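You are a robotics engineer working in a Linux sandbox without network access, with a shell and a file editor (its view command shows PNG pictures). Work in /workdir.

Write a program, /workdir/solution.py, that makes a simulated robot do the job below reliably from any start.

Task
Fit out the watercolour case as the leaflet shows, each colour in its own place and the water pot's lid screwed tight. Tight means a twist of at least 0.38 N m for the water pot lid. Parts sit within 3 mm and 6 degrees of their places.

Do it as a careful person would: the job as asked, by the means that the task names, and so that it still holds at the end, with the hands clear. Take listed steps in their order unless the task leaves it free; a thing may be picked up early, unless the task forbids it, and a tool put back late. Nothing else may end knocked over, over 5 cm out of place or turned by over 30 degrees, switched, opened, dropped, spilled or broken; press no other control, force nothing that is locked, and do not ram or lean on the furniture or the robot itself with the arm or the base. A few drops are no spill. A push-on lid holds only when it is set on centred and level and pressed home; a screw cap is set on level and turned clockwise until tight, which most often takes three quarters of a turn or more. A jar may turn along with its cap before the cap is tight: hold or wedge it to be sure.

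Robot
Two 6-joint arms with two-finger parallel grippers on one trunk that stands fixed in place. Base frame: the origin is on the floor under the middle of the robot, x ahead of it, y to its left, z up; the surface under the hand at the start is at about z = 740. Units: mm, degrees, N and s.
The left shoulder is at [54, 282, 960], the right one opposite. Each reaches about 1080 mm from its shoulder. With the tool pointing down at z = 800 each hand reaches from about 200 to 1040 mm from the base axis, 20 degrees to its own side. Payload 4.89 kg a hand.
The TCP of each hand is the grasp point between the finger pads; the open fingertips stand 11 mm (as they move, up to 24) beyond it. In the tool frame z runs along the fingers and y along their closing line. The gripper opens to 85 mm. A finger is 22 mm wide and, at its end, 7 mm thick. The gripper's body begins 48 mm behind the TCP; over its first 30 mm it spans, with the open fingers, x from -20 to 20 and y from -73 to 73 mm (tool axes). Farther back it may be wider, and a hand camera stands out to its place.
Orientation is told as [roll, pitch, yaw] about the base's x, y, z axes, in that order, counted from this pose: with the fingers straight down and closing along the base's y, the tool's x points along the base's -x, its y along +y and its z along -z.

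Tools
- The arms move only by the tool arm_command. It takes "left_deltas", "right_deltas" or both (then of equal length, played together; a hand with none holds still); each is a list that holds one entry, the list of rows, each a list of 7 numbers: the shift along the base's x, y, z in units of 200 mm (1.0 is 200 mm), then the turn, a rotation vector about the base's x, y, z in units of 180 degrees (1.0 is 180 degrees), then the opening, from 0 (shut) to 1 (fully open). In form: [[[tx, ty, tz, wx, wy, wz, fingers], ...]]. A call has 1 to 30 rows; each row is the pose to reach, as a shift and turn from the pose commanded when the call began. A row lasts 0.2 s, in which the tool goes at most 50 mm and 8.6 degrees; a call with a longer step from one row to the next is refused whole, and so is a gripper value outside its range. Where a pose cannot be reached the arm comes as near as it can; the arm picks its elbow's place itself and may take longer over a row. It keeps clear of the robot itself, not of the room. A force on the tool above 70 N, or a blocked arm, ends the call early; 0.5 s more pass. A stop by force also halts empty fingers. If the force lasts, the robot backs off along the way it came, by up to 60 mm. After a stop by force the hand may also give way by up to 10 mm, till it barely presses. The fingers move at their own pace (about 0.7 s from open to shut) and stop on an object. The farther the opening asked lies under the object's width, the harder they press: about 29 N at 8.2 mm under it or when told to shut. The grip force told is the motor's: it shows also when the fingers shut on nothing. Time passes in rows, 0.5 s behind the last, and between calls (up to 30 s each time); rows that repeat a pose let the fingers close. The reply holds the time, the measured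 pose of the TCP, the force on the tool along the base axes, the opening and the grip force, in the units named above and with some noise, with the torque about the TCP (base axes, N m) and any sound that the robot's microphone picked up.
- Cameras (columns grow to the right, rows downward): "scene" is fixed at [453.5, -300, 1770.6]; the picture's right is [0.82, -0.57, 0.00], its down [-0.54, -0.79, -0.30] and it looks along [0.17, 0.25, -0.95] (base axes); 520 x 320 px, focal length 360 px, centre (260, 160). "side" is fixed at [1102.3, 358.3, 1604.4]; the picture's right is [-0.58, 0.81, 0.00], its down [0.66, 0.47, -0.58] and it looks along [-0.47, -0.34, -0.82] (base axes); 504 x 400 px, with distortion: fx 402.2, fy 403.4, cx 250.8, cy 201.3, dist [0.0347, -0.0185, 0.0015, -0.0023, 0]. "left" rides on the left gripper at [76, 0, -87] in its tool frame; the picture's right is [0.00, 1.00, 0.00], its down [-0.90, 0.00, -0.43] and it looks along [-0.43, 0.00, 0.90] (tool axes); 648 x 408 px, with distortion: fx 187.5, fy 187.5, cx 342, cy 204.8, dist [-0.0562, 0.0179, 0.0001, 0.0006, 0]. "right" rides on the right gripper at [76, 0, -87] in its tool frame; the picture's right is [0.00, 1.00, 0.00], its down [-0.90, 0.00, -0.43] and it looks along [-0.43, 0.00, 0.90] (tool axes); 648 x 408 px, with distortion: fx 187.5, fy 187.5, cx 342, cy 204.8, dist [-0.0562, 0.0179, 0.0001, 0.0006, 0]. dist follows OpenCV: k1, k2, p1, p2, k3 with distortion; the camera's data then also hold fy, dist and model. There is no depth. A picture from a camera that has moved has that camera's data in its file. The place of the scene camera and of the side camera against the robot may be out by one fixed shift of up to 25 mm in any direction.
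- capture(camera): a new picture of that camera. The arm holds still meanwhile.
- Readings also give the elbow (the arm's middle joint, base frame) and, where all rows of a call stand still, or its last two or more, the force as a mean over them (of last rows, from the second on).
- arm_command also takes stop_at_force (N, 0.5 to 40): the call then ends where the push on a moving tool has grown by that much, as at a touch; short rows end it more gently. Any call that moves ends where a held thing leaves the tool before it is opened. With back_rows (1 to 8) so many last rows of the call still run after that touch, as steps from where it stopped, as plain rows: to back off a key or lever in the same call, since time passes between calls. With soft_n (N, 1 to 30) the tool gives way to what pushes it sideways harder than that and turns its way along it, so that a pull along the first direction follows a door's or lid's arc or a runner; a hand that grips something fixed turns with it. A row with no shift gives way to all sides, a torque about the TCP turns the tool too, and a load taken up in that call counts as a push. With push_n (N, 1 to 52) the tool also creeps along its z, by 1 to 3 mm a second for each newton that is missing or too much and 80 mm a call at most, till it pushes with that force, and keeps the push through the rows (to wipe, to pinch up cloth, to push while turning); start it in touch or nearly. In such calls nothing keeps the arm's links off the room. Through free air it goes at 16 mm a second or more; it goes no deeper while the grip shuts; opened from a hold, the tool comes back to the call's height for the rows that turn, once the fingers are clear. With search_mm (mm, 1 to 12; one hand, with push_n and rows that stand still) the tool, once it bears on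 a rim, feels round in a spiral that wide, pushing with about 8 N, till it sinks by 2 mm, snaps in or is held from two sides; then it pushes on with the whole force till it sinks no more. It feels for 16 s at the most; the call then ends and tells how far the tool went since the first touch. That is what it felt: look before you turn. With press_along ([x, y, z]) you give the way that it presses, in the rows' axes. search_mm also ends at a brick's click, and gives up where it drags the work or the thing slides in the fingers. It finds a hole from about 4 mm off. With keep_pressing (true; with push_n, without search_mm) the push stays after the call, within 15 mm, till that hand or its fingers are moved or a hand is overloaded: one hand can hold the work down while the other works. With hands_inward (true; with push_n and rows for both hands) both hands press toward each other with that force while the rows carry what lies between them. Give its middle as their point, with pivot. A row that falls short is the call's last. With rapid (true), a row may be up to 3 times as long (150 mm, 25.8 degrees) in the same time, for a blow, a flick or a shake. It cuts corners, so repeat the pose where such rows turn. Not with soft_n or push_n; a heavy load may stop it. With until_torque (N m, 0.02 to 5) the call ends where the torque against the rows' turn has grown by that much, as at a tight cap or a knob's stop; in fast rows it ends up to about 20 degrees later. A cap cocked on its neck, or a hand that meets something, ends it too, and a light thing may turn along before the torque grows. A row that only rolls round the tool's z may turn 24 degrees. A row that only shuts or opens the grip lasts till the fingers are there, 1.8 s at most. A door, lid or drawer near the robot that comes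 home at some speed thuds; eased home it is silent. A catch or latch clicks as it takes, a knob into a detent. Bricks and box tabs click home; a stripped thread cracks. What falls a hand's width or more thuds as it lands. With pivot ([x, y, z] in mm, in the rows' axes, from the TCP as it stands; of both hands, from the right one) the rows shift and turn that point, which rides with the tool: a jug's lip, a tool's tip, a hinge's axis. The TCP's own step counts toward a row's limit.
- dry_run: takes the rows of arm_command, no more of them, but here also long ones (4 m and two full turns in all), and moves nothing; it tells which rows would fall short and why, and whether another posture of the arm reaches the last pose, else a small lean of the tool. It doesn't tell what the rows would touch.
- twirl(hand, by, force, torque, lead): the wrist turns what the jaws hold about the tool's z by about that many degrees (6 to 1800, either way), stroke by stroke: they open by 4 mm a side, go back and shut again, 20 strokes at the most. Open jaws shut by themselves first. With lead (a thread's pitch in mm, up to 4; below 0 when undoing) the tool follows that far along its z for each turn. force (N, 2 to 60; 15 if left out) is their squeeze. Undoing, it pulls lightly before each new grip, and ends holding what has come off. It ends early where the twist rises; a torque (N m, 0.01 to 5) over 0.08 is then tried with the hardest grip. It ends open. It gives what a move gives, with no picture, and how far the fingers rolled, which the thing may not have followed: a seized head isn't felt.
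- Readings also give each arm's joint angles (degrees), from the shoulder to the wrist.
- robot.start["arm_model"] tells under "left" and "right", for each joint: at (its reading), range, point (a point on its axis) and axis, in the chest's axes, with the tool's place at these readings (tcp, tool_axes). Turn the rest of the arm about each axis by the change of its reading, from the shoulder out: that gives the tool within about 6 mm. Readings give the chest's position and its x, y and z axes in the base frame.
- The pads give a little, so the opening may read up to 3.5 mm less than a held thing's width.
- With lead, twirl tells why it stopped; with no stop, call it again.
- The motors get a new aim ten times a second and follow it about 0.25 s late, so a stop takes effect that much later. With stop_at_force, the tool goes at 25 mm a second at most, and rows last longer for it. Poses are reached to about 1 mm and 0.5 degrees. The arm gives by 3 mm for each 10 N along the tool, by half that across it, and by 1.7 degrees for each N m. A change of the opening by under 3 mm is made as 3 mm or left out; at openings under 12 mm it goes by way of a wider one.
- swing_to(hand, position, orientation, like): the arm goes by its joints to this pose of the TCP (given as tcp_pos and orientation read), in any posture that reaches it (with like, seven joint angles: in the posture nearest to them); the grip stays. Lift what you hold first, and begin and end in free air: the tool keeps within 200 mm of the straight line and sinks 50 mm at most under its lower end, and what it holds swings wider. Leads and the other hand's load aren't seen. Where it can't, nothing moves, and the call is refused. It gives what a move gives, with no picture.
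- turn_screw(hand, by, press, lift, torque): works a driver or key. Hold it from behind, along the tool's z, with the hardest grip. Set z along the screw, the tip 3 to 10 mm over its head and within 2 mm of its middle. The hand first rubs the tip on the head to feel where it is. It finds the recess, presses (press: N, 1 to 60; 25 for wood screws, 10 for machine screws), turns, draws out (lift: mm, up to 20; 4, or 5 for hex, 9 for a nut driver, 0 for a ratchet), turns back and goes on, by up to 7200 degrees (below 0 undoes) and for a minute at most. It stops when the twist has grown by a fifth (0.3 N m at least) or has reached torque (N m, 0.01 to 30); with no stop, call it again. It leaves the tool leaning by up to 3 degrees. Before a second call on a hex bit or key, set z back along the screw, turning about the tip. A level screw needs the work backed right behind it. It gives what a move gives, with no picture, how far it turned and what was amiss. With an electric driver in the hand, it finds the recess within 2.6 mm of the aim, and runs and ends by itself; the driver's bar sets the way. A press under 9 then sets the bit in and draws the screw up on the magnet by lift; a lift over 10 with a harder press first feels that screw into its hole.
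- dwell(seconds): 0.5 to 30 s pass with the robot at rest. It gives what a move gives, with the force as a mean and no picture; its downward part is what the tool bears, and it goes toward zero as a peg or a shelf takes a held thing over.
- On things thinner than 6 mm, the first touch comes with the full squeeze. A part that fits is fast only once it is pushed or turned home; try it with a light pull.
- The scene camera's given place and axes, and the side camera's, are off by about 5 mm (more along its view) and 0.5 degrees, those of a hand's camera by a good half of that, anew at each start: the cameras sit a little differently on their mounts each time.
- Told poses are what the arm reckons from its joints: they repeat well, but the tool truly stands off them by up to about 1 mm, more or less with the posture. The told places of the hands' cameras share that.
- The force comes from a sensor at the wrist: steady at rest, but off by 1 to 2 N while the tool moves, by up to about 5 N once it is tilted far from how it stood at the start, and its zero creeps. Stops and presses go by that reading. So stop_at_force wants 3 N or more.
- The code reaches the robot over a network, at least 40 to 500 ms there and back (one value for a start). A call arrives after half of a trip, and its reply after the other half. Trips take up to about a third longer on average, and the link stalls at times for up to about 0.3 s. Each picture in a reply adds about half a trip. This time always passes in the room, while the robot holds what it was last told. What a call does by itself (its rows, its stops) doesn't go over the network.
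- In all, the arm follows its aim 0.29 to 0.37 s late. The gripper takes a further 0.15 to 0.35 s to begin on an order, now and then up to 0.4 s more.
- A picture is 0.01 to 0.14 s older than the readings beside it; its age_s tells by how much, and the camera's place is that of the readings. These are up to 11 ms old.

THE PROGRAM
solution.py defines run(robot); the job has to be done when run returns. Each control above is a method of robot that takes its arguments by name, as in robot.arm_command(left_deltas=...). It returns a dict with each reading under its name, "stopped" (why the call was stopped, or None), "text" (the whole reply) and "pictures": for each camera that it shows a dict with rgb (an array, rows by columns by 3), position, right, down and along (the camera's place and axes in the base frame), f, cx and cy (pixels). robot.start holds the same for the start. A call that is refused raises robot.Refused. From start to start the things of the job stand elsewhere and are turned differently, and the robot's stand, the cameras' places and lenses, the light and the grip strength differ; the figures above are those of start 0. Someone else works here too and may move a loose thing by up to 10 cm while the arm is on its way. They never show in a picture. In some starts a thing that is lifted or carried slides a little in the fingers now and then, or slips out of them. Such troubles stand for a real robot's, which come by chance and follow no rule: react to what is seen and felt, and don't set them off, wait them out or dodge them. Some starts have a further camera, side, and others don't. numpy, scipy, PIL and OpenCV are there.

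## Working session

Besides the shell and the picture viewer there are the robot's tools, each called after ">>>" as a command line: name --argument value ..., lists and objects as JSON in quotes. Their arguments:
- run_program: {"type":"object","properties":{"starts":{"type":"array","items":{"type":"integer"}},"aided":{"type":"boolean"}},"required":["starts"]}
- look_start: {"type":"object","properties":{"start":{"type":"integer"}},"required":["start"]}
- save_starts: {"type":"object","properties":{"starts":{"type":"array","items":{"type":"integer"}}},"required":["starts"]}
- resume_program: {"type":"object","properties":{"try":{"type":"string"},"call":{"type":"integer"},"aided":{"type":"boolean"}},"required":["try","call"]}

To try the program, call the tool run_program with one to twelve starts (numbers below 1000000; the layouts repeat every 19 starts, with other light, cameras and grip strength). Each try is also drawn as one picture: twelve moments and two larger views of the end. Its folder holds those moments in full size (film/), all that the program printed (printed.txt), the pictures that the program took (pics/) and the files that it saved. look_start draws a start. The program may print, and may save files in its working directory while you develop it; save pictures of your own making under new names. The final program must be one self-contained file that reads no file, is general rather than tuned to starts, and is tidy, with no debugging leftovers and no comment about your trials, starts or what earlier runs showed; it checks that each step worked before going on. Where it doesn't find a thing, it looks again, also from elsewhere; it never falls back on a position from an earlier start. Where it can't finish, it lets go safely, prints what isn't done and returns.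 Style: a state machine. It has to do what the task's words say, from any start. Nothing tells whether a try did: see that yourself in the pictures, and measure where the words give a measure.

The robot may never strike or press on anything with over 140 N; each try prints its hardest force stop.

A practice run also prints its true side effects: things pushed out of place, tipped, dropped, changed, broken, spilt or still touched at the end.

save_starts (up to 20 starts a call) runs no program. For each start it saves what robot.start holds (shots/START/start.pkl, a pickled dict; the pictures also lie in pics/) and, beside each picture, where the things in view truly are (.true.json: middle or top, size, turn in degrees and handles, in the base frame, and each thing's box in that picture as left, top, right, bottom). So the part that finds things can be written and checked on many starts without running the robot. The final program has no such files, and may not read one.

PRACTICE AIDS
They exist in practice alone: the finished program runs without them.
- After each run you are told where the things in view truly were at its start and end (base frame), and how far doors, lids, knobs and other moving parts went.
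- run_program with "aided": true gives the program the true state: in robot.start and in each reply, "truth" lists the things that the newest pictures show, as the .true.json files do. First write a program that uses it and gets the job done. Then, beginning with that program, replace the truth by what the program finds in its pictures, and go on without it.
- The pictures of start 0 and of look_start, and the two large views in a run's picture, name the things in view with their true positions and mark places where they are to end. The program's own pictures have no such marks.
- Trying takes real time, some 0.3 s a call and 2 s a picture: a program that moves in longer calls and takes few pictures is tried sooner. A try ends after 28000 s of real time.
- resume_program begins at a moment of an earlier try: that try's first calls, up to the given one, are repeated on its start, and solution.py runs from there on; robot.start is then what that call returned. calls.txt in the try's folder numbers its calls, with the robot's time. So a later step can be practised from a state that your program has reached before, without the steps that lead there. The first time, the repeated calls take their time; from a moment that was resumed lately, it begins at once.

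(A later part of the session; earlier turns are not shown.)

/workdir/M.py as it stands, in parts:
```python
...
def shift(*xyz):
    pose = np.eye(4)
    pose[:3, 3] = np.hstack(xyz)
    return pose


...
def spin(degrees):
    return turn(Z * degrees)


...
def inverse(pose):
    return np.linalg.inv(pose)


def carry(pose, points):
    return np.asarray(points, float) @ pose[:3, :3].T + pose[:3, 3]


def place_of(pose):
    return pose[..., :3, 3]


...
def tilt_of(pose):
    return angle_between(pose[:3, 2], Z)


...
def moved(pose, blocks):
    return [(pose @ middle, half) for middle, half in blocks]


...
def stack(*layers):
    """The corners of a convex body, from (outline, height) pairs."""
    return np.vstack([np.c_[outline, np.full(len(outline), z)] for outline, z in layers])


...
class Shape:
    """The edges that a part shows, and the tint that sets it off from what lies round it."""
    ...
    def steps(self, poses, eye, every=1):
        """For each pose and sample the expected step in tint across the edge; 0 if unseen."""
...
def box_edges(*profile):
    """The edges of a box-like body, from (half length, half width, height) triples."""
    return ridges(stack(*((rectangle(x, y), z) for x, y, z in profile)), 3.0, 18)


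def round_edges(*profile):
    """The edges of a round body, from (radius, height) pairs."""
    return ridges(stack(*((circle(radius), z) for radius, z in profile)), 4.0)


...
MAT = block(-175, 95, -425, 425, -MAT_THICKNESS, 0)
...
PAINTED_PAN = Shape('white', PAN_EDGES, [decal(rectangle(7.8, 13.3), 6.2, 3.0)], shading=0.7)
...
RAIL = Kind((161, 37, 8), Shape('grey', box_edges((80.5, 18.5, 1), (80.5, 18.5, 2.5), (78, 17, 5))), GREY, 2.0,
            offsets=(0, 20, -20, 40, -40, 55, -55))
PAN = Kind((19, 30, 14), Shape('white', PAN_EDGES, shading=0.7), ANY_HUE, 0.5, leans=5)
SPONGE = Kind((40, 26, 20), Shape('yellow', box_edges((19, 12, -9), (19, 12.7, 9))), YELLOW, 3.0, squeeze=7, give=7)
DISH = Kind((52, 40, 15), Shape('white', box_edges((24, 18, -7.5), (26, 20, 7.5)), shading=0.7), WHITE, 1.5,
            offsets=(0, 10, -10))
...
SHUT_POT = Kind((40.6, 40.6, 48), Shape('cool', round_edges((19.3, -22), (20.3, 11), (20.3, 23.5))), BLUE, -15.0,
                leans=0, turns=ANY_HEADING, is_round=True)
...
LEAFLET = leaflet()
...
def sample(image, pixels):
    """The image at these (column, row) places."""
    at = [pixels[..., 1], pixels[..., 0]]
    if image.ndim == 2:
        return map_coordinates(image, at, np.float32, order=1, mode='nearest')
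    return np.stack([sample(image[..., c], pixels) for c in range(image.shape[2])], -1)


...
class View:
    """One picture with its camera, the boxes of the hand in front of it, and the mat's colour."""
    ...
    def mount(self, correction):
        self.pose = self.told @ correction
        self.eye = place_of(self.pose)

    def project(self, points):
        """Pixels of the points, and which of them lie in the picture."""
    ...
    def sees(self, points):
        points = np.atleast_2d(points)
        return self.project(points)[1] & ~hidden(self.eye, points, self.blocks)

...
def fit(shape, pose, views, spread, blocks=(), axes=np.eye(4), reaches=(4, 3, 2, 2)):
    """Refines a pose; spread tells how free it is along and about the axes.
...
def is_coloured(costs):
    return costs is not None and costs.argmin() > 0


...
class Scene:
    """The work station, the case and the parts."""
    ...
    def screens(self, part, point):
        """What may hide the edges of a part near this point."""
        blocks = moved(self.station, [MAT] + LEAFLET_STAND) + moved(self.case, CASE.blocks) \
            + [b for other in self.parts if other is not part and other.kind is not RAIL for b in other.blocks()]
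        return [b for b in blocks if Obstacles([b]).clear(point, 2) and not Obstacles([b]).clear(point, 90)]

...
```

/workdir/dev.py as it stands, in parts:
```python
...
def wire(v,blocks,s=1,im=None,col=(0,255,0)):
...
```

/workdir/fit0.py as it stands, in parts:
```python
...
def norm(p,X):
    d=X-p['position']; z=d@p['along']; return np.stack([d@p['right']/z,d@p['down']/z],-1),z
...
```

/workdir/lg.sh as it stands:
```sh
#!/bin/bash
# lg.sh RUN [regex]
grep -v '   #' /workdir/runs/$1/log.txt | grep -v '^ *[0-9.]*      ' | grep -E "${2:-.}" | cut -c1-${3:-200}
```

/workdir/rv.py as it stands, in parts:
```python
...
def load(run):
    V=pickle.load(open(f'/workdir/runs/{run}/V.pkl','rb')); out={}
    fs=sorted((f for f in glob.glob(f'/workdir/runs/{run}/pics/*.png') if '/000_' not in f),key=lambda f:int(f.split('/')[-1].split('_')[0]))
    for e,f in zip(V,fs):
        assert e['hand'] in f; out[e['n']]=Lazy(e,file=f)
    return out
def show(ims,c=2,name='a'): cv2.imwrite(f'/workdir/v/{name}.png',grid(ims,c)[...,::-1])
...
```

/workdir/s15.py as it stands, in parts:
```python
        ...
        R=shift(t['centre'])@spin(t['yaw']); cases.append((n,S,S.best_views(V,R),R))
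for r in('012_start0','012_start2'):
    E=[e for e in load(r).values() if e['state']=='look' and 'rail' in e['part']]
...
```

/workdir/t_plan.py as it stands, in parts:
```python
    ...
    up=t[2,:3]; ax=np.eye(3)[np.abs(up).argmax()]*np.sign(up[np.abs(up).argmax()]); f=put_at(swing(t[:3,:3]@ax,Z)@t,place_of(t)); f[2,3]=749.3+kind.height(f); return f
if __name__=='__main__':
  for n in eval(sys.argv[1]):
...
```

```bash
cd /workdir && export OMP_NUM_THREADS=1 && cat > s18.py <<'E'
from rv import *
import sys
KIND={s.name:s.kind for s in LEAFLET}; KIND['shut water pot']=SHUT_POT
for r in sys.argv[1:]:
    V=load(r); E=list(V.values()); G={}
    for i,(a,b) in enumerate(zip(E,E[1:])):
        if a['state']!='bring' or KIND[a['part']] not in(PAN,RAIL,DISH) or E[i-1]['state']!='gripped': continue
        k=KIND[a['part']]; tool=a['tool']; P=tool@inverse(a['plan'][0]); v=a['view']; g=E[i-1]
        paint=[p[3] for p in a['parts'] if p[0]==a['part']][0]; sh=PAINTED_PAN if is_coloured(paint) else k.shape
        tc=[t for t in a['truth'] if 'case' in t['name']][0]; t=min([t for t in a['truth'] if t is not tc],key=lambda t:np.linalg.norm(t['centre']-place_of(P)))
        if np.linalg.norm(t['centre']-place_of(P))>10: continue
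        off=place_of(b['case'])-tc['centre']+[0,0,11]; err=lambda T:(place_of(T)-off-t['centre'])@tool[:3,:3]
        f,s=fit(sh,P,[v],[2,.3,.01,.01,.01,.3],axes=tool,reaches=(4,3,2))
        Pg=g['tool']@inverse(a['plan'][0]); fg,sg=fit(sh,Pg,[g['view']],[2,.3,.01,.01,.01,.3],axes=g['tool'],reaches=(4,3,2))
        e=err(P); G.setdefault((k.size[0],a['hand']),[]).append([e[0],e[1],e[2],err(f)[0],err(tool@inverse(g['tool'])@fg)[0],s,sg,t['tilt']])
    for k,g in G.items():
        print(r,k,'x,y,z,fit x, gripped fit x, shares')
        print(np.array(g).T.round(1))
E
python s18.py 013_start{0,2,4,5}
```

```text
013_start0 (np.float64(161.0), 'right') x,y,z,fit x, gripped fit x, shares
[[ 1.4  0.7]
 [ 0.6 -0.1]
 [ 0.1  0. ]
 [ 0.8  0. ]
 [ 0.9  0.3]
 [ 0.7  0.7]
 [ 0.7  0.6]
 [ 0.   0. ]]
013_start0 (np.float64(19.0), 'left') x,y,z,fit x, gripped fit x, shares
[[ 0.6  0.5  1.5  0.   1.6  1.5  0.  -0.1  0.9  0.4  0.8  0.8]
 [-0.8 -1.3 -1.4 -0.3 -0.3 -0.  -1.2 -0.9 -0.8 -2.1 -0.3 -0.7]
 [-1.   0.3  0.3  1.  -0.1  0.8  0.1  0.   1.5  0.8 -0.7  0.5]
 [-1.8 -0.1  0.9 -0.1  1.3  1.4  0.2 -0.1  0.2  0.2  0.6  1.3]
 [ 1.2  0.3  1.8 -0.1  1.6  1.3  0.2  0.1  0.4 -0.1  0.9  0.9]
 [ 0.3  0.3  0.2  0.3  0.4  0.6  0.5  0.4  0.3  0.2  0.4  0.5]
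 [ 0.6  0.6  0.6  0.7  0.8  0.6  0.8  0.8  0.7  0.5  0.5  0.7]
 [ 1.   1.   1.   1.   0.   2.   1.   0.   5.   1.   0.   1. ]]
013_start0 (np.float64(52.0), 'right') x,y,z,fit x, gripped fit x, shares
[[-0.6]
 [-1.1]
 [ 0.2]
 [ 0.1]
 [-0.1]
 [ 0.4]
 [ 0.5]
 [ 0. ]]
013_start2 (np.float64(161.0), 'right') x,y,z,fit x, gripped fit x, shares
[[-0.9 -1.5]
 [-0.6  0.1]
 [ 0.3  0.3]
 [-0.9 -0.8]
 [-1.1 -2.4]
 [ 0.6  0.8]
 [ 0.7  0.8]
 [ 1.   1. ]]
013_start2 (np.float64(19.0), 'left') x,y,z,fit x, gripped fit x, shares
[[ 0.5  2.   1.2  0.5  0.6  0.5 -0.2  0.1 -0.5  1.1  0.3  1.5]
 [-0.2 -0.2  0.6 -0.7 -0.2 -0.2  0.7  0.   0.  -0.3  0.5  0.1]
 [ 3.1  0.4 -0.1 -0.2 -0.4 -0.1 -1.3 -0.7  1.9 -0.6  0.2  0.4]
 [-0.9  1.4  1.1  0.5  1.7  0.3  0.7  1.  -0.2  0.9 -0.1  1.2]
 [-1.4  1.8  2.1  1.7  1.   0.4  0.8  0.5 -0.9  1.1 -0.   1.3]
 [ 0.3  0.4  0.4  0.4  0.4  0.7  0.6  0.6  0.7  0.5  0.7  0.6]
 [ 0.3  0.6  0.4  0.3  0.7  0.8  0.7  0.7  0.6  0.6  0.7  0.7]
 [11.   0.   0.   1.   1.   0.   1.   1.   2.   1.   0.   1. ]]
013_start2 (np.float64(52.0), 'right') x,y,z,fit x, gripped fit x, shares
[[-2.2]
 [ 1.5]
 [-0.2]
 [ 0.8]
 [-2.2]
 [ 0.5]
 [ 0.4]
 [ 1. ]]
013_start4 (np.float64(161.0), 'right') x,y,z,fit x, gripped fit x, shares
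[[ 1.5  0.9]
 [-1.  -0.6]
 [-0.1 -2.7]
 [ 0.7  0.3]
 [ 1.1  0.2]
 [ 0.7  0.6]
 [ 0.6  0.8]
 [ 0.   0. ]]
013_start4 (np.float64(19.0), 'left') x,y,z,fit x, gripped fit x, shares
[[ 0.8  2.7  0.6  0.6  1.8  1.   0.7  0.4  0.2  1.5  1.6  1.5]
 [-0.6  0.6  0.8 -0.8  0.6  0.6  0.6  0.  -0.  -0.6 -0.   0.6]
 [-0.6 -0.3 -0.5 -0.7  0.  -0.9 -1.1 -0.7 -0.6  0.1 -0.1 -0.3]
 [ 0.6  0.8  0.7 -0.1  0.8  1.6  0.4  1.3  0.6  0.9  0.8  0.8]
 [ 0.4  1.8  1.1  0.9  1.8  1.2  0.3  0.9  0.1  0.5  1.7  1.2]
 [ 0.4  0.3  0.4  0.3  0.4  0.6  0.6  0.7  0.7  0.7  0.4  0.5]
 [ 0.4  0.4  0.6  0.6  0.6  0.8  0.6  0.6  0.7  0.6  0.7  0.5]
 [ 1.   1.   0.   1.   0.   1.   0.   1.   1.   0.   1.   1. ]]
013_start4 (np.float64(52.0), 'right') x,y,z,fit x, gripped fit x, shares
[[ 0.3  0.6]
 [-0.7  0.1]
 [-0.5  0.3]
 [ 1.7  1.5]
 [ 1.3  0.4]
 [ 0.5  0.5]
 [ 0.5  0.5]
 [ 0.   0. ]]
013_start5 (np.float64(161.0), 'right') x,y,z,fit x, gripped fit x, shares
[[-1.3 -0.2]
 [-0.6 -0.7]
 [ 0.   0.2]
 [-0.9 -0.6]
 [-1.  -0.4]
 [ 0.6  0.6]
 [ 0.6  0.7]
 [ 0.   1. ]]
013_start5 (np.float64(19.0), 'left') x,y,z,fit x, gripped fit x, shares
[[  0.2   1.3   0.5   0.5   0.5   1.5   0.3  -0.1   1.2   0.4   0.5  -0.1]
 [  0.2  -0.1  -0.8  -0.6  -0.6  -0.4  -0.6  -0.7   0.6   0.6  -0.2   0.7]
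 [  0.3   0.1  -0.9   0.   -0.7   0.1  -0.7   2.5   1.9  -0.4  -0.1  -0.2]
 [  0.4   1.2   0.8   0.8   1.1   1.7   0.5  -0.9  -0.5   0.1   0.3   1.4]
 [  0.1   1.4   1.    0.8   0.7   1.7   0.3  -1.    0.4   0.7   0.8   0.9]
 [  0.3   0.5   0.5   0.6   0.5   0.6   0.6   0.6   0.4   0.3   0.4   0.7]
 [  0.3   0.5   0.5   0.6   0.7   0.7   0.7   0.7   0.7   0.7   0.7   0.4]
 [179.    2.    1.    0.    1.    0.    1.    4.    4.    0.    1.    1. ]]
013_start5 (np.float64(52.0), 'right') x,y,z,fit x, gripped fit x, shares
[[-0.6]
 [-0.5]
 [ 0.2]
 [ 0.7]
 [-0.5]
 [ 0.5]
 [ 0.6]
 [ 0. ]]
```

```bash
cd /workdir && awk '$1>548 && $1<590' runs/013_start4/log.txt | sed 's/; the commanded.*//;s/T \[[^]]*\]//' | cut -c1-190 | head -34; awk '$1>189 && $1<236' runs/013_start5/log.txt | sed 's/; the commanded.*//;s/T \[[^]]*\]//' | grep -E 'stop_at|seen|SETB'| cut -c1-200; for s in 0 2 4 5; do ./lg.sh 013_start$s seen | grep -E 'TRUE.* t([1-9]|[0-9][0-9]+) ' | cut -c1-105; done
```

```text
 548.9    #331 r 6  o47 [855.7, -312.3, 818.6] [-0.5, 60.0, 89.7] F [3.0, -0.9, 0.8]  w 46.7 0.0  
 548.9 look sponge cpu19
 552.6    #332 r 15  o54 [781.6, -351.9, 853.9] [0.0, -20.1, 90.4] F [0.2, 1.0, 1.0]  w 53.6 0.0  
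 552.6    #333 pic right
 554.4    #334 r 5  o54 [855.9, -350.9, 823.6] [0.1, -20.1, 90.4] F [0.5, 0.5, 1.1]  w 53.6 0.1  
 554.4    #335 pic right
 554.4   seen (854.3 -331.8 764.6|t83.3 y-0.4) 0.76  plan right False (855.2 -336.3 783.5|t13.5 h91.3) > (855.8 -312.4 771.9|t60.0 h90.2) w40/54
 554.4 take sponge cpu19
 555.6    #336 r 2  o54 [856.6, -344.6, 818.4] [2.2, -13.4, 91.1] F [-0.8, 0.0, 0.8]  w 53.6 0.1  
 558.7    #337 r 12 {'stop_at_force': 6} o54 [855.6, -336.3, 783.2] [2.2, -13.4, 91.0] F [0.1, 0.2, 0.6]  w 53.6 0.0  
 560.4    #338 r 2  o33 [855.7, -336.3, 783.5] [2.2, -13.4, 91.0] F [0.2, 0.1, 1.8]  w 34.0 3.7  
 560.4    #339 pic right
 562.3    #340 r 6  o33 [855.1, -336.2, 822.9] [2.2, -13.4, 91.0] F [0.2, 0.5, -0.1]  w 34.0 3.0  
 562.3 bring sponge cpu19
 566.2    #341 r 16  o33 [856.0, -312.0, 797.0] [0.5, 59.9, 90.7] F [3.0, -1.4, 1.3]  w 34.0 3.2  
 566.2 lay sponge cpu19
 567.3    #342 r 2  o33 [856.0, -312.2, 790.0] [0.4, 59.9, 90.7] F [3.0, -1.1, 1.2]  w 34.0 3.5  
 570.2    #343 r 14 {'stop_at_force': 4} o33 [856.1, -312.0, 774.9] [0.5, 59.9, 90.8] F [3.2, -1.7, 1.1]  w 33.6 2.9 stopped in row 12 (right hand): the force on the tool changed by as much 
 570.2   height 3.0
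 571.6    #344 r 2  o47 [856.1, -312.0, 775.0] [0.5, 59.9, 90.7] F [3.5, -1.3, 1.2]  w 47.7 0.0  
 573.5    #345 r 6  o47 [855.3, -312.6, 819.9] [0.5, 59.8, 90.8] F [3.5, -1.2, 0.8]  w 47.7 0.2  
 573.5 look sponge cpu19
 577.8    #346 r 18  o40 [856.3, -253.7, 855.8] [0.1, 0.3, 0.1] F [0.0, -0.2, -0.6]  w 40.5 0.1  
 577.8    #347 pic right
 579.5    #348 r 5  o40 [855.7, -329.5, 825.9] [0.1, 0.3, 0.1] F [-0.4, 0.0, -0.3]  w 40.5 0.2  
 579.5    #349 pic right
 579.5   seen (854.8 -328.2 760.0|t0.0 y0.7) 0.66  plan right True (854.8 -328.2 780.8|t0.0 h0.7) > (861.1 -66.4 788.8|t0.0 h0.2) w26/40
 579.5 take sponge cpu19
 580.8    #350 r 2  o40 [854.8, -328.5, 815.9] [0.1, 0.3, 0.6] F [0.1, -0.3, -0.1]  w 40.5 0.0  
 583.9    #351 r 12 {'stop_at_force': 6} o40 [854.7, -328.4, 781.1] [0.1, 0.3, 0.6] F [-0.3, -0.1, -0.4]  w 40.5 0.0  
 585.9    #352 r 2  o19 [854.7, -328.3, 781.1] [0.1, 0.3, 0.6] F [-0.2, -0.3, 0.0]  w 18.8 0.0  
 587.2    #353 r 2  o40 [854.7, -328.3, 781.1] [0.1, 0.3, 0.6] F [-0.2, -0.2, -0.3]  w 40.1 0.0  
 589.0    #354 r 6  o40 [854.6, -328.3, 825.9] [0.1, 0.3, 0.6] F [-0.2, 0.0, -0.6]  w 40.1 0.1  
 589.0   SETBACK the grip missed
 190.2   seen (626.1 443.5 750.3|t90.0 y46.6) 0.67 TRUE black paint pan e[ 0.1 -0.5  1.3] t90 y-133.0 plan left False (620.7 437.8 771.9|t20.0 h46.6) > (673.8 199.4 774.4|t50.0 h-0.2) w30/39
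 194.9    #124 l 12 {'stop_at_force': 6} o39 [620.3, 437.0, 774.0] [-0.2, -20.1, 46.6] F [0.0, 0.9, 0.5]  w 40.0 0.0 stopped in row 12 (left hand): the force on the tool changed by as much as was aske
 196.6   SETBACK the fingers met something
 200.2   seen (625.2 443.2 750.3|t90.0 y48.6) 0.61 TRUE black paint pan e[-0.8 -0.8  1.3] t90 y-133.0 plan left False (620.0 437.3 771.9|t20.0 h48.6) > (673.8 199.4 774.4|t50.0 h-0.2) w30/39
 204.8    #131 l 12 {'stop_at_force': 6} o39 [619.3, 436.5, 773.9] [0.0, -20.0, 48.7] F [0.0, 1.1, 0.6]  w 40.0 0.0 stopped in row 12 (left hand): the force on the tool changed by as much as was asked
 206.5   SETBACK the fingers met something
 210.1   seen (625.4 443.4 750.3|t90.0 y47.3) 0.60 TRUE black paint pan e[-0.6 -0.6  1.3] t90 y-133.0 plan left False (620.1 437.6 771.9|t20.0 h47.3) > (673.8 199.4 774.4|t50.0 h-0.2) w30/39
 214.6    #138 l 12 {'stop_at_force': 6} o39 [619.0, 436.8, 773.7] [0.1, -19.9, 47.2] F [0.0, 0.7, 0.5]  w 40.0 0.0 stopped in row 12 (left hand): the force on the tool changed by as much as was asked
 216.3   SETBACK the fingers met something
 219.9   seen (626.1 443.4 750.3|t90.0 y46.4) 0.69 TRUE black paint pan e[ 0.1 -0.6  1.3] t90 y-133.0 plan left False (620.6 437.7 771.9|t20.0 h46.4) > (673.8 199.4 774.4|t50.0 h-0.2) w30/39
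 224.3    #145 l 12 {'stop_at_force': 6} o39 [620.3, 437.5, 773.7] [-0.1, -19.9, 46.1] F [-2.0, -0.3, 4.9]  w 40.0 0.3  
 145.8   seen (570.1 194.7 749.6|t90.0 y170.3) 0.62 TRUE teal paint pan e[0.1 0.7 0.6] t90 y118.0 plan le
 171.1   seen (751.7 192.7 756.1|t0.0 y-178.9) 0.69 TRUE teal paint pan e[-0.3 -0.3  0.1] t180 y1.0 plan 
 178.3   seen (752.7 193.0 756.1|t180.0 y105.9) 0.67 TRUE teal paint pan e[0.7 0.  0.1] t180 y1.0 plan le
 204.7   seen (754.0 194.3 758.6|t90.0 y-118.9) 0.71 TRUE teal paint pan e[-0.   0.3  0.6] t90 y76.0 plan
 245.6   seen (754.5 194.1 758.6|t90.0 y-119.3) 0.60 TRUE teal paint pan e[0.5 0.1 0.6] t90 y76.0 plan le
 497.2   seen (582.8 257.1 752.5|t25.0 y104.8) 0.85 TRUE green paint pan e[-0.2 -0.9 -0.5] t26 y104.0 pla
 161.3   seen (523.0 267.1 750.2|t63.6 y33.2) 0.70 TRUE red paint pan e[ 1.  -0.9 -0.8] t56 y-147.0 plan 
 407.2   seen (639.3 428.3 751.1|t23.9 y1.6) 0.74 TRUE green paint pan e[ 0.3 -0.7 -0.9] t25 y-178.0 plan
 158.8   seen (619.3 105.4 750.5|t90.0 y168.9) 0.54 TRUE red paint pan e[-0.7 -0.6  1.5] t90 y-19.0 plan 
 164.9   seen (520.3 422.9 750.0|t100.7 y5.6) 0.67 TRUE white paint pan e[-0.7 -0.1  1. ] t90 y50.0 plan 
 190.2   seen (626.1 443.5 750.3|t90.0 y46.6) 0.67 TRUE black paint pan e[ 0.1 -0.5  1.3] t90 y-133.0 pla
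 200.2   seen (625.2 443.2 750.3|t90.0 y48.6) 0.61 TRUE black paint pan e[-0.8 -0.8  1.3] t90 y-133.0 pla
 210.1   seen (625.4 443.4 750.3|t90.0 y47.3) 0.60 TRUE black paint pan e[-0.6 -0.6  1.3] t90 y-133.0 pla
 219.9   seen (626.1 443.4 750.3|t90.0 y46.4) 0.69 TRUE black paint pan e[ 0.1 -0.6  1.3] t90 y-133.0 pla
 244.5   seen (656.0 199.0 756.8|t0.0 y-0.5) 0.63 TRUE black paint pan e[-1.   0.   0.8] t180 y179.0 plan
 251.6   seen (658.7 199.2 756.8|t180.0 y-12.1) 0.68 TRUE black paint pan e[1.7 0.2 0.8] t180 y179.0 plan
 277.6   seen (657.5 199.6 759.3|t90.0 y30.0) 0.71 TRUE black paint pan e[-0.5 -0.4  1.3] t90 y-141.0 pla
 302.7   seen (606.0 264.4 756.8|t0.0 y-0.4) 0.56 TRUE white paint pan e[-1.  -0.6  0.8] t180 y180.0 plan
 511.4   seen (531.3 93.9 751.6|t22.4 y67.7) 0.83 TRUE teal paint pan e[ 1.3 -0.1 -0.4] t22 y-111.0 plan 
 534.7   seen (532.4 311.5 752.3|t27.4 y39.0) 0.78 TRUE green paint pan e[ 0.4 -0.5 -0.7] t25 y42.0 plan 
```

```bash
cd /workdir && export OMP_NUM_THREADS=1; ./lg.sh 013_start5 'white|shadows|peep|black' 190 | grep -E 'seen|shadows|peep'| head -20; for s in 0 2 4; do ./lg.sh 013_start$s shadows; done;  ./lg.sh 013_start4 | awk '$1>500 && $1<600' | grep -E 'seen|SETB'; grep -m1 ' sponge (' runs/013_start4/log.txt; python - <<'E'
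from rv import *
ims=[]
def crop(e,c,r=70,s=3):
    v=e['view']; u=v.project(np.array(c,float))[0].astype(int); im=np.pad(v.rgb,((r,r),(r,r),(0,0)))[u[1]:u[1]+2*r,u[0]:u[0]+2*r]
    im=cv2.resize(im,None,fx=s,fy=s,interpolation=cv2.INTER_CUBIC); cv2.putText(im,'%d %s'%(e['n'],e['state']),(3,15),0,.5,(0,255,0)); return im
V=load('013_start5')
for e in V.values():
    if e['state']=='peep': ims.append(crop(e,place_of([p[1] for p in e['parts'] if p[0]==e['part']][0])))
e=[e for e in V.values() if e['state']=='look' and e['part']=='black pan'][1]; v=e['view']
im=wire(v,moved(e['station'],[MAT]),s=3)[250:670,800:1220]; ims.append(im)
V=load('013_start4')
for e in V.values():
    if e['state']=='look' and e['part']=='sponge': ims.append(crop(e,place_of([p[1] for p in e['parts'] if p[0]==e['part']][0]),42,5))
show(ims[:12],4)
E
```

```text
 164.9   seen (520.3 422.9 750.0|t100.7 y5.6) 0.67 TRUE white paint pan e[-0.7 -0.1  1. ] t90 y50.0 plan left False (533.7 424.5 768.7|t35.7 h6.0) > (590.1 265.6 775.9|t45.0 h-0.2) w30/44
 190.2   seen (626.1 443.5 750.3|t90.0 y46.6) 0.67 TRUE black paint pan e[ 0.1 -0.5  1.3] t90 y-133.0 plan left False (620.7 437.8 771.9|t20.0 h46.6) > (673.8 199.4 774.4|t50.0 h-0.2) w30/39
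 200.2   seen (625.2 443.2 750.3|t90.0 y48.6) 0.61 TRUE black paint pan e[-0.8 -0.8  1.3] t90 y-133.0 plan left False (620.0 437.3 771.9|t20.0 h48.6) > (673.8 199.4 774.4|t50.0 h-0.2) w30/39
 210.1   seen (625.4 443.4 750.3|t90.0 y47.3) 0.60 TRUE black paint pan e[-0.6 -0.6  1.3] t90 y-133.0 plan left False (620.1 437.6 771.9|t20.0 h47.3) > (673.8 199.4 774.4|t50.0 h-0.2) w30/39
 219.9   seen (626.1 443.4 750.3|t90.0 y46.4) 0.69 TRUE black paint pan e[ 0.1 -0.6  1.3] t90 y-133.0 plan left False (620.6 437.7 771.9|t20.0 h46.4) > (673.8 199.4 774.4|t50.0 h-0.2) w30/39
 244.5   seen (656.0 199.0 756.8|t0.0 y-0.5) 0.63 TRUE black paint pan e[-1.   0.   0.8] t180 y179.0 plan left False (656.0 199.0 779.8|t0.0 h-0.5) > (656.1 199.4 779.8|t0.0 h-0.2) w30/44
 244.5 peep black pan cpu16
 247.6   shadows [None, np.float32(2.193451e-05)]
 251.6   seen (658.7 199.2 756.8|t180.0 y-12.1) 0.68 TRUE black paint pan e[1.7 0.2 0.8] t180 y179.0 plan left False (649.0 199.1 777.7|t25.0 h0.4) > (672.5 208.8 773.6|t55.0 h29.8) w30/44
 277.6   seen (657.5 199.6 759.3|t90.0 y30.0) 0.71 TRUE black paint pan e[-0.5 -0.4  1.3] t90 y-141.0 plan left False (650.7 195.7 780.9|t20.0 h30.0) > (673.8 199.4 774.4|t50.0 h-0.2) w30/44
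 302.7   seen (606.0 264.4 756.8|t0.0 y-0.4) 0.56 TRUE white paint pan e[-1.  -0.6  0.8] t180 y180.0 plan left True (606.0 264.4 779.8|t0.0 h-0.4) > (761.2 109.5 790.8|t0.0 h-90.1) w30/44
 630.1   seen (658.6 198.8 756.8|t0.0 y-0.5) 0.69 TRUE black paint pan e[-0.4 -0.2  0.8] t0 y0.0 plan left True (658.6 198.8 779.8|t0.0 h-0.5) > (698.9 -19.4 790.8|t0.0 h-90.3) w30/44
 174.2   shadows [None, np.float32(0.008925021)]
 240.0   shadows [np.float32(0.32569307), None]
 155.4   shadows [np.float32(0.18284595), None]
 154.2   shadows [np.float32(0.3163774), None]
 521.9   seen (878.7 -207.4 763.0|t90.0 y-179.8) 0.69  plan right False (878.7 -200.7 781.3|t20.0 h-89.8) > (855.8 -312.4 771.9|t60.0 h90.2) w40/54
 525.6   seen (879.0 -209.9 760.0|t180.0 y84.9) 0.75  plan right False (879.0 -203.3 778.3|t20.0 h-90.3) > (855.8 -312.4 774.3|t60.0 h90.2) w40/54
 554.4   seen (854.3 -331.8 764.6|t83.3 y-0.4) 0.76  plan right False (855.2 -336.3 783.5|t13.5 h91.3) > (855.8 -312.4 771.9|t60.0 h90.2) w40/54
 579.5   seen (854.8 -328.2 760.0|t0.0 y0.7) 0.66  plan right True (854.8 -328.2 780.8|t0.0 h0.7) > (861.1 -66.4 788.8|t0.0 h0.2) w26/40
 589.0   SETBACK the grip missed
 592.5   seen (854.4 -329.5 760.0|t0.0 y-1.1) 0.69  plan right True (854.4 -329.5 780.8|t0.0 h-1.1) > (861.1 -66.4 788.8|t0.0 h0.2) w26/40
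  74.4      sponge (878.0 -208.9 761.0|t76.9 y178.1) 0.59 
```

View /workdir/v/a.png

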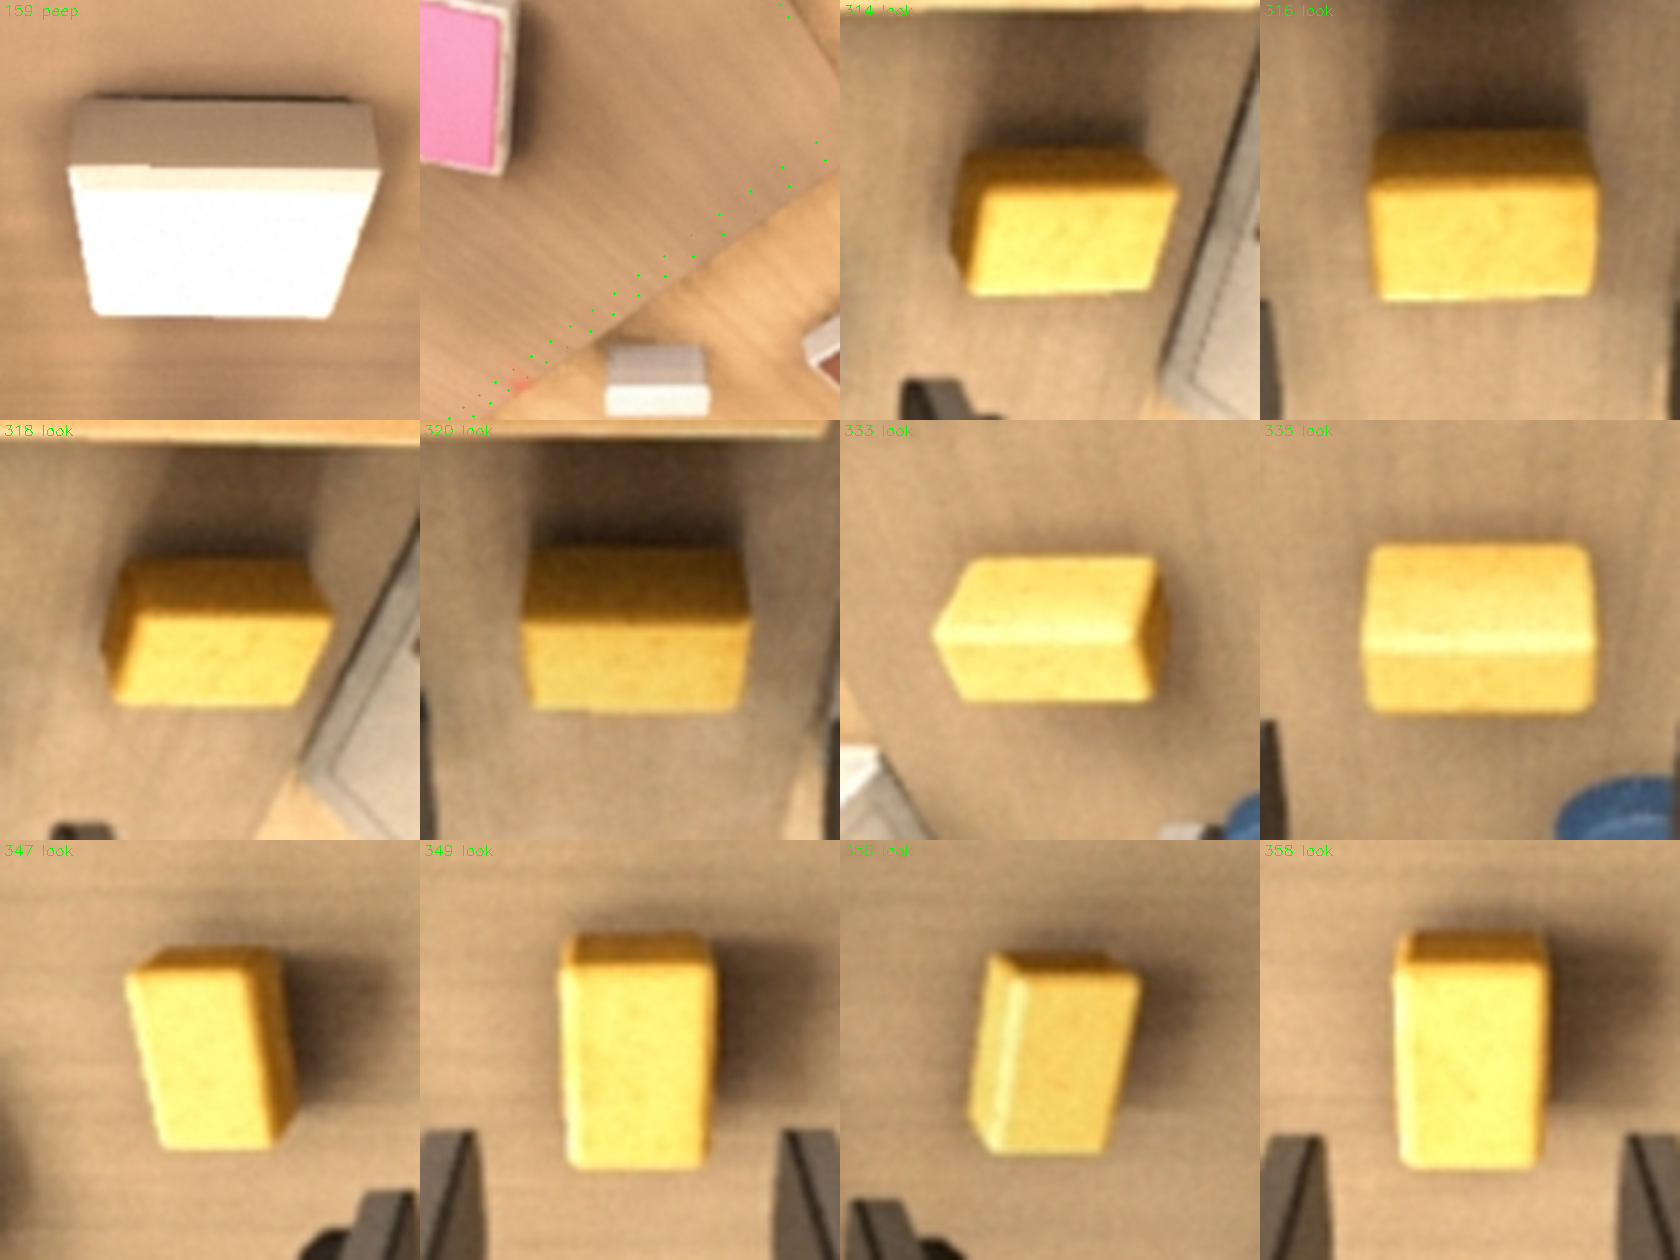

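```bash
cd /workdir && export OMP_NUM_THREADS=1; python - <<'E'
from rv import *
ims=[]
for r in (0,2,4,5):
    V=[e for e in load(f'013_start{r}').values()]; st=[e['station'] for e in V if e['station'] is not None][0]; mo={e['hand']:e['mount'] for e in V}
    row=[]
    for (cx,cy) in ((-175,425),(95,425),(-175,-425),(95,-425)):
        x,y=np.meshgrid(np.arange(cx-30,cx+30,.2),np.arange(cy-30,cy+30,.2)); pts=carry(st,np.stack([x,y,0*x],-1).reshape(-1,3))
        c=carry(st,[cx,cy,0]); ok=[]
        for e in V[:27]:
            v=e['view']; v.mount(mo[e['hand']])
            if v.sees(c+np.array([[30,0,0],[-30,0,0],[0,30,0],[0,-30,0]])).all(): ok.append((np.linalg.norm((v.eye-c)[:2]),v))
        v=min(ok,key=lambda o:o[0])[1]; im=sample(v.rgb,v.project(pts)[0]).reshape(300,300,3); im=((im-im.mean())*2.5+140).clip(0,255).astype(np.uint8).copy()
        for k in range(0,300,25): im[k,145:156]=im[145:156,k]=(255,0,0) if k==150 else (0,0,255)
        cv2.putText(im,str((r,cx,cy)),(3,15),0,.5,(0,0,0)); row.append(im)
    ims+=row
show(ims,4)
E
```

```text
(no output)
```

View /workdir/v/a.png

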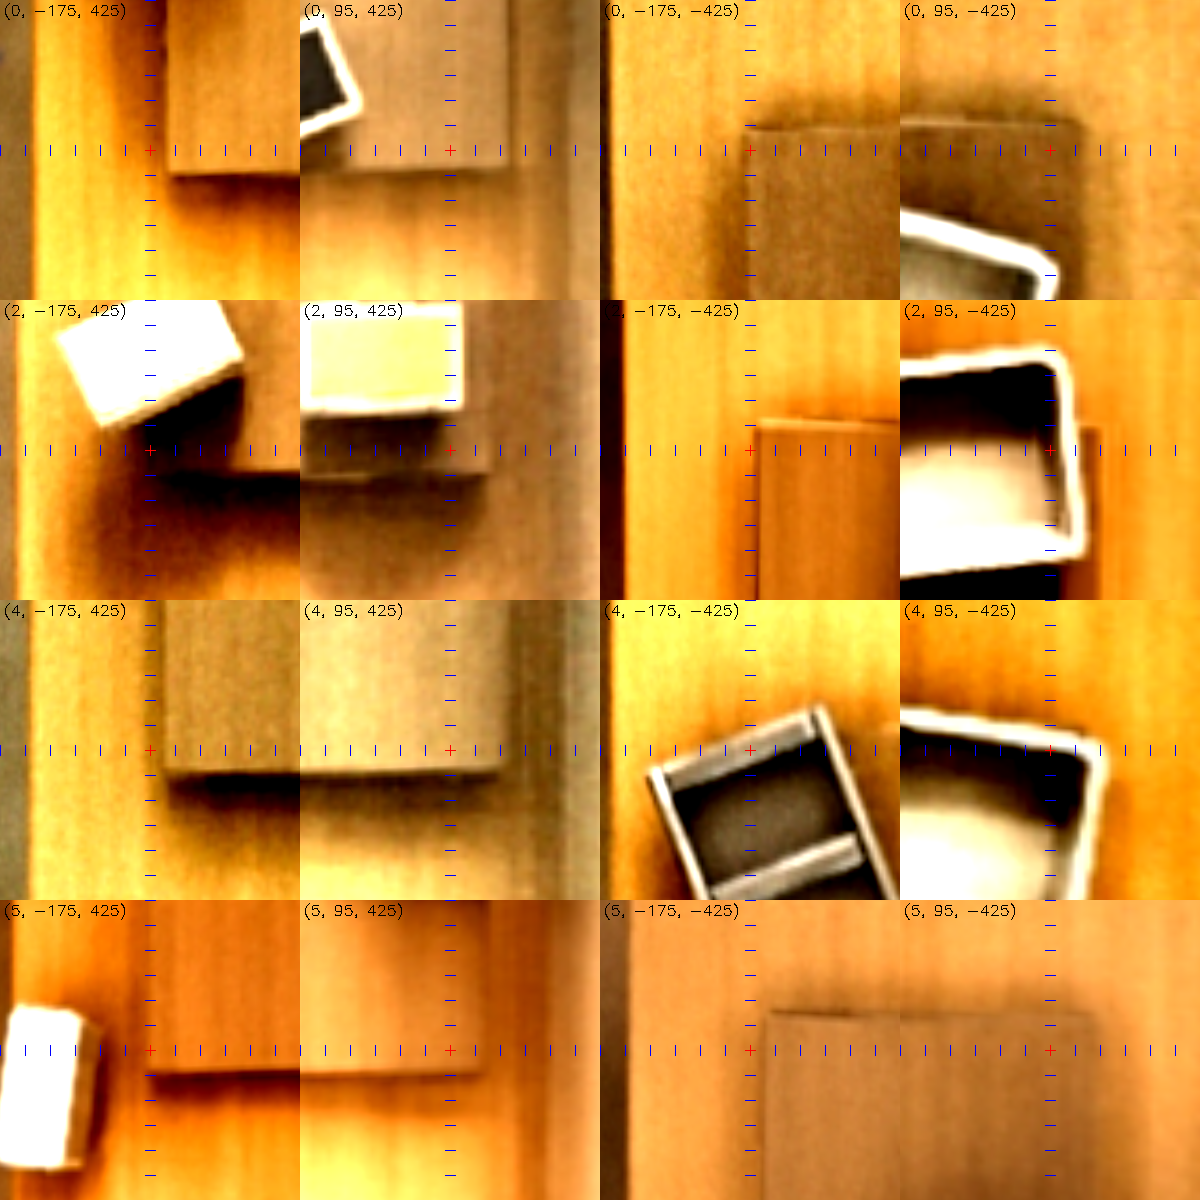

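```bash
cd /workdir && export OMP_NUM_THREADS=1 && cat > s19.py <<'E'
from rv import *
import sys,M
KIND={s.name:s.kind for s in LEAFLET}
_t=View.tint
def tint(self,name):
    if name.startswith('c') and name!='cool' and name not in self.maps:
        r, g, b = cv2.split(cv2.GaussianBlur(np.float32(self.rgb), (0, 0), 0.6)+3); wr, wg, wb = map(float, self.wood); k=float(name[2:])
        self.maps[name]=(100*np.log(g/b*wb/wg).clip(0,k) if name[1]=='y' else 100*np.log(b/r*wr/wb).clip(0,k))
    return _t(self,name)
View.tint=tint
def cases(name,runs):
    out=[]
    for r in runs:
        E=list(load(r).values()); L=[i for i,e in enumerate(E) if e['state']=='look' and e['part']==name]
        for i in L[::2]:
            a,b=E[i],E[i+1]; P=[p[1] for p in E[i+2]['parts'] if p[0]==name]
            if not P or P[0] is None: continue
            P=P[0] if E[i+2]['state']=='look' else E[i+2]['tool']@inverse(E[i+2]['plan'][0]); k=KIND[name]; S=Scene(a['station'])
            if k is not SPONGE and tilt_of(P)>5: continue
            ax=P[:3,0]; P=shift(*P[:2,3],a['station'][2,3]+k.size[2]/2)@spin(np.degrees(np.arctan2(ax[1],ax[0])))
            W=[e['view'] for e in E[:27] if e['state']=='set_up' and e['station'] is not None or False]
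            out.append((r,P,[a['view'],b['view']],S.screens(None,place_of(P))))
    return out
def tune(C,mk,p,steps,ok=lambda p:True,its=2):
    def f(p,show=False):
        sh=mk(p); o=[]
        for r,P,V,B in C:
            T,s=fit(sh,P,V,[2,2,.01,.01,.01,3],B,reaches=(4,3,2)); d=[place_of(fit(sh,T,[v],[2,2,.01,.01,.01,3],B,reaches=(3,2))[0]) for v in V] if show else [0,0]
            o.append([s,np.linalg.norm(np.subtract(*d))])
        o=np.array(o)
        if show: print(p.round(1),o.mean(0),o.min(0)[0],o.max(0)[1],flush=True)
        return o[:,0].mean()
    p=np.array(p,float); best=f(p,1)
    for it in range(its):
        for i in range(len(p)):
            for d in (1,-1):
                while True:
                    q=p.copy(); q[i]+=d*steps[i]
                    if not ok(q): break
                    v=f(q)
                    if v>best+.003: p,best=q,v
                    else: break
    f(p,1)
if __name__=='__main__':
    R=['012_start0']+['013_start%d'%i for i in(0,2,4,5)]
    C=cases('sponge',R); print('sponge',len(C))
    for t in('yellow','cy0.5','cy0.8'): print(t); tune(C,lambda p:Shape(t,box_edges(p[:3],p[3:])),[19,12,-9,19,12.7,9],[.5,.5,1]*2)
    C=cases('lid',R)[-8:]; print('lid',len(C))
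    for t in('cool','cb0.7','cb1.1'): print(t); tune(C,lambda p:Shape(t,round_edges(p[:2],p[2:])),[19.8,-6.5,20.3,6],[.3,1]*2)
    C=cases('dish',R); print('dish',len(C))
    for t,s in(('white',.7),('grey',0),('white',0)): print(t); tune(C,lambda p:Shape(t,box_edges(p[:3],p[3:]),shading=s),[24,18,-7.5,26,20,7.5],[.5,.5,1]*2)
E
time python s19.py
```

```text
sponge 9
yellow
[19.  12.  -9.  19.  12.7  9. ] [0.64 0.84] 0.3660085268817035 2.3331671476686022
[ 18.5  12.  -11.   19.   12.7   9. ] [0.67 0.79] 0.4475540538474316 2.285736675706932
cy0.5
[19.  12.  -9.  19.  12.7  9. ] [0.54 1.02] 0.3342457791394441 2.450688182761041
[18.5 12.  -9.  19.  12.7  9. ] [0.55 0.97] 0.36057776258134155 1.5903613094272813
cy0.8
[19.  12.  -9.  19.  12.7  9. ] [0.56 0.91] 0.32555220970404797 1.5543542533728132
[ 19.5  12.  -10.   19.5  12.2   9. ] [0.61 0.66] 0.4448704790297079 0.9479251887481493
lid 8
cool
[19.8 -6.5 20.3  6. ] [0.31 0.24] 0.0 0.5237073213636064
[20.7 -8.5 20.   7. ] [0.44 0.86] 0.15196797664850897 2.0483810255367674
cb0.7
[19.8 -6.5 20.3  6. ] [0.34 0.2 ] 0.0 0.47049723650818986
[18.9 -2.5 20.3  7. ] [0.42 0.93] 0.0728509424527052 2.1157365113919226
cb1.1
[19.8 -6.5 20.3  6. ] [0.33 0.25] 0.0 0.621844321916937
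[18.9 -3.5 20.3  7. ] [0.42 0.93] 0.07589099596432215 2.096608077261337
dish 6
white
[24.  18.  -7.5 26.  20.   7.5] [0.52 0.55] 0.0 1.0457419170583961
[25.  19.5 -9.5 26.  20.   6.5] [0.62 0.28] 0.0 0.5600060897297843
grey
[24.  18.  -7.5 26.  20.   7.5] [0.52 0.6 ] 0.0 1.4287332369444972
[24.5 18.5 -9.5 25.  20.   7.5] [0.66 0.25] 0.0 0.7516468108245401
white
[24.  18.  -7.5 26.  20.   7.5] [0.47 1.03] 0.0 1.9159444478781027
[25.  19.5 -7.5 25.  19.5  7.5] [0.57 0.5 ] 0.0 1.0940621131551422
real	0m15.801s
user	0m15.556s
sys	0m0.160s
```

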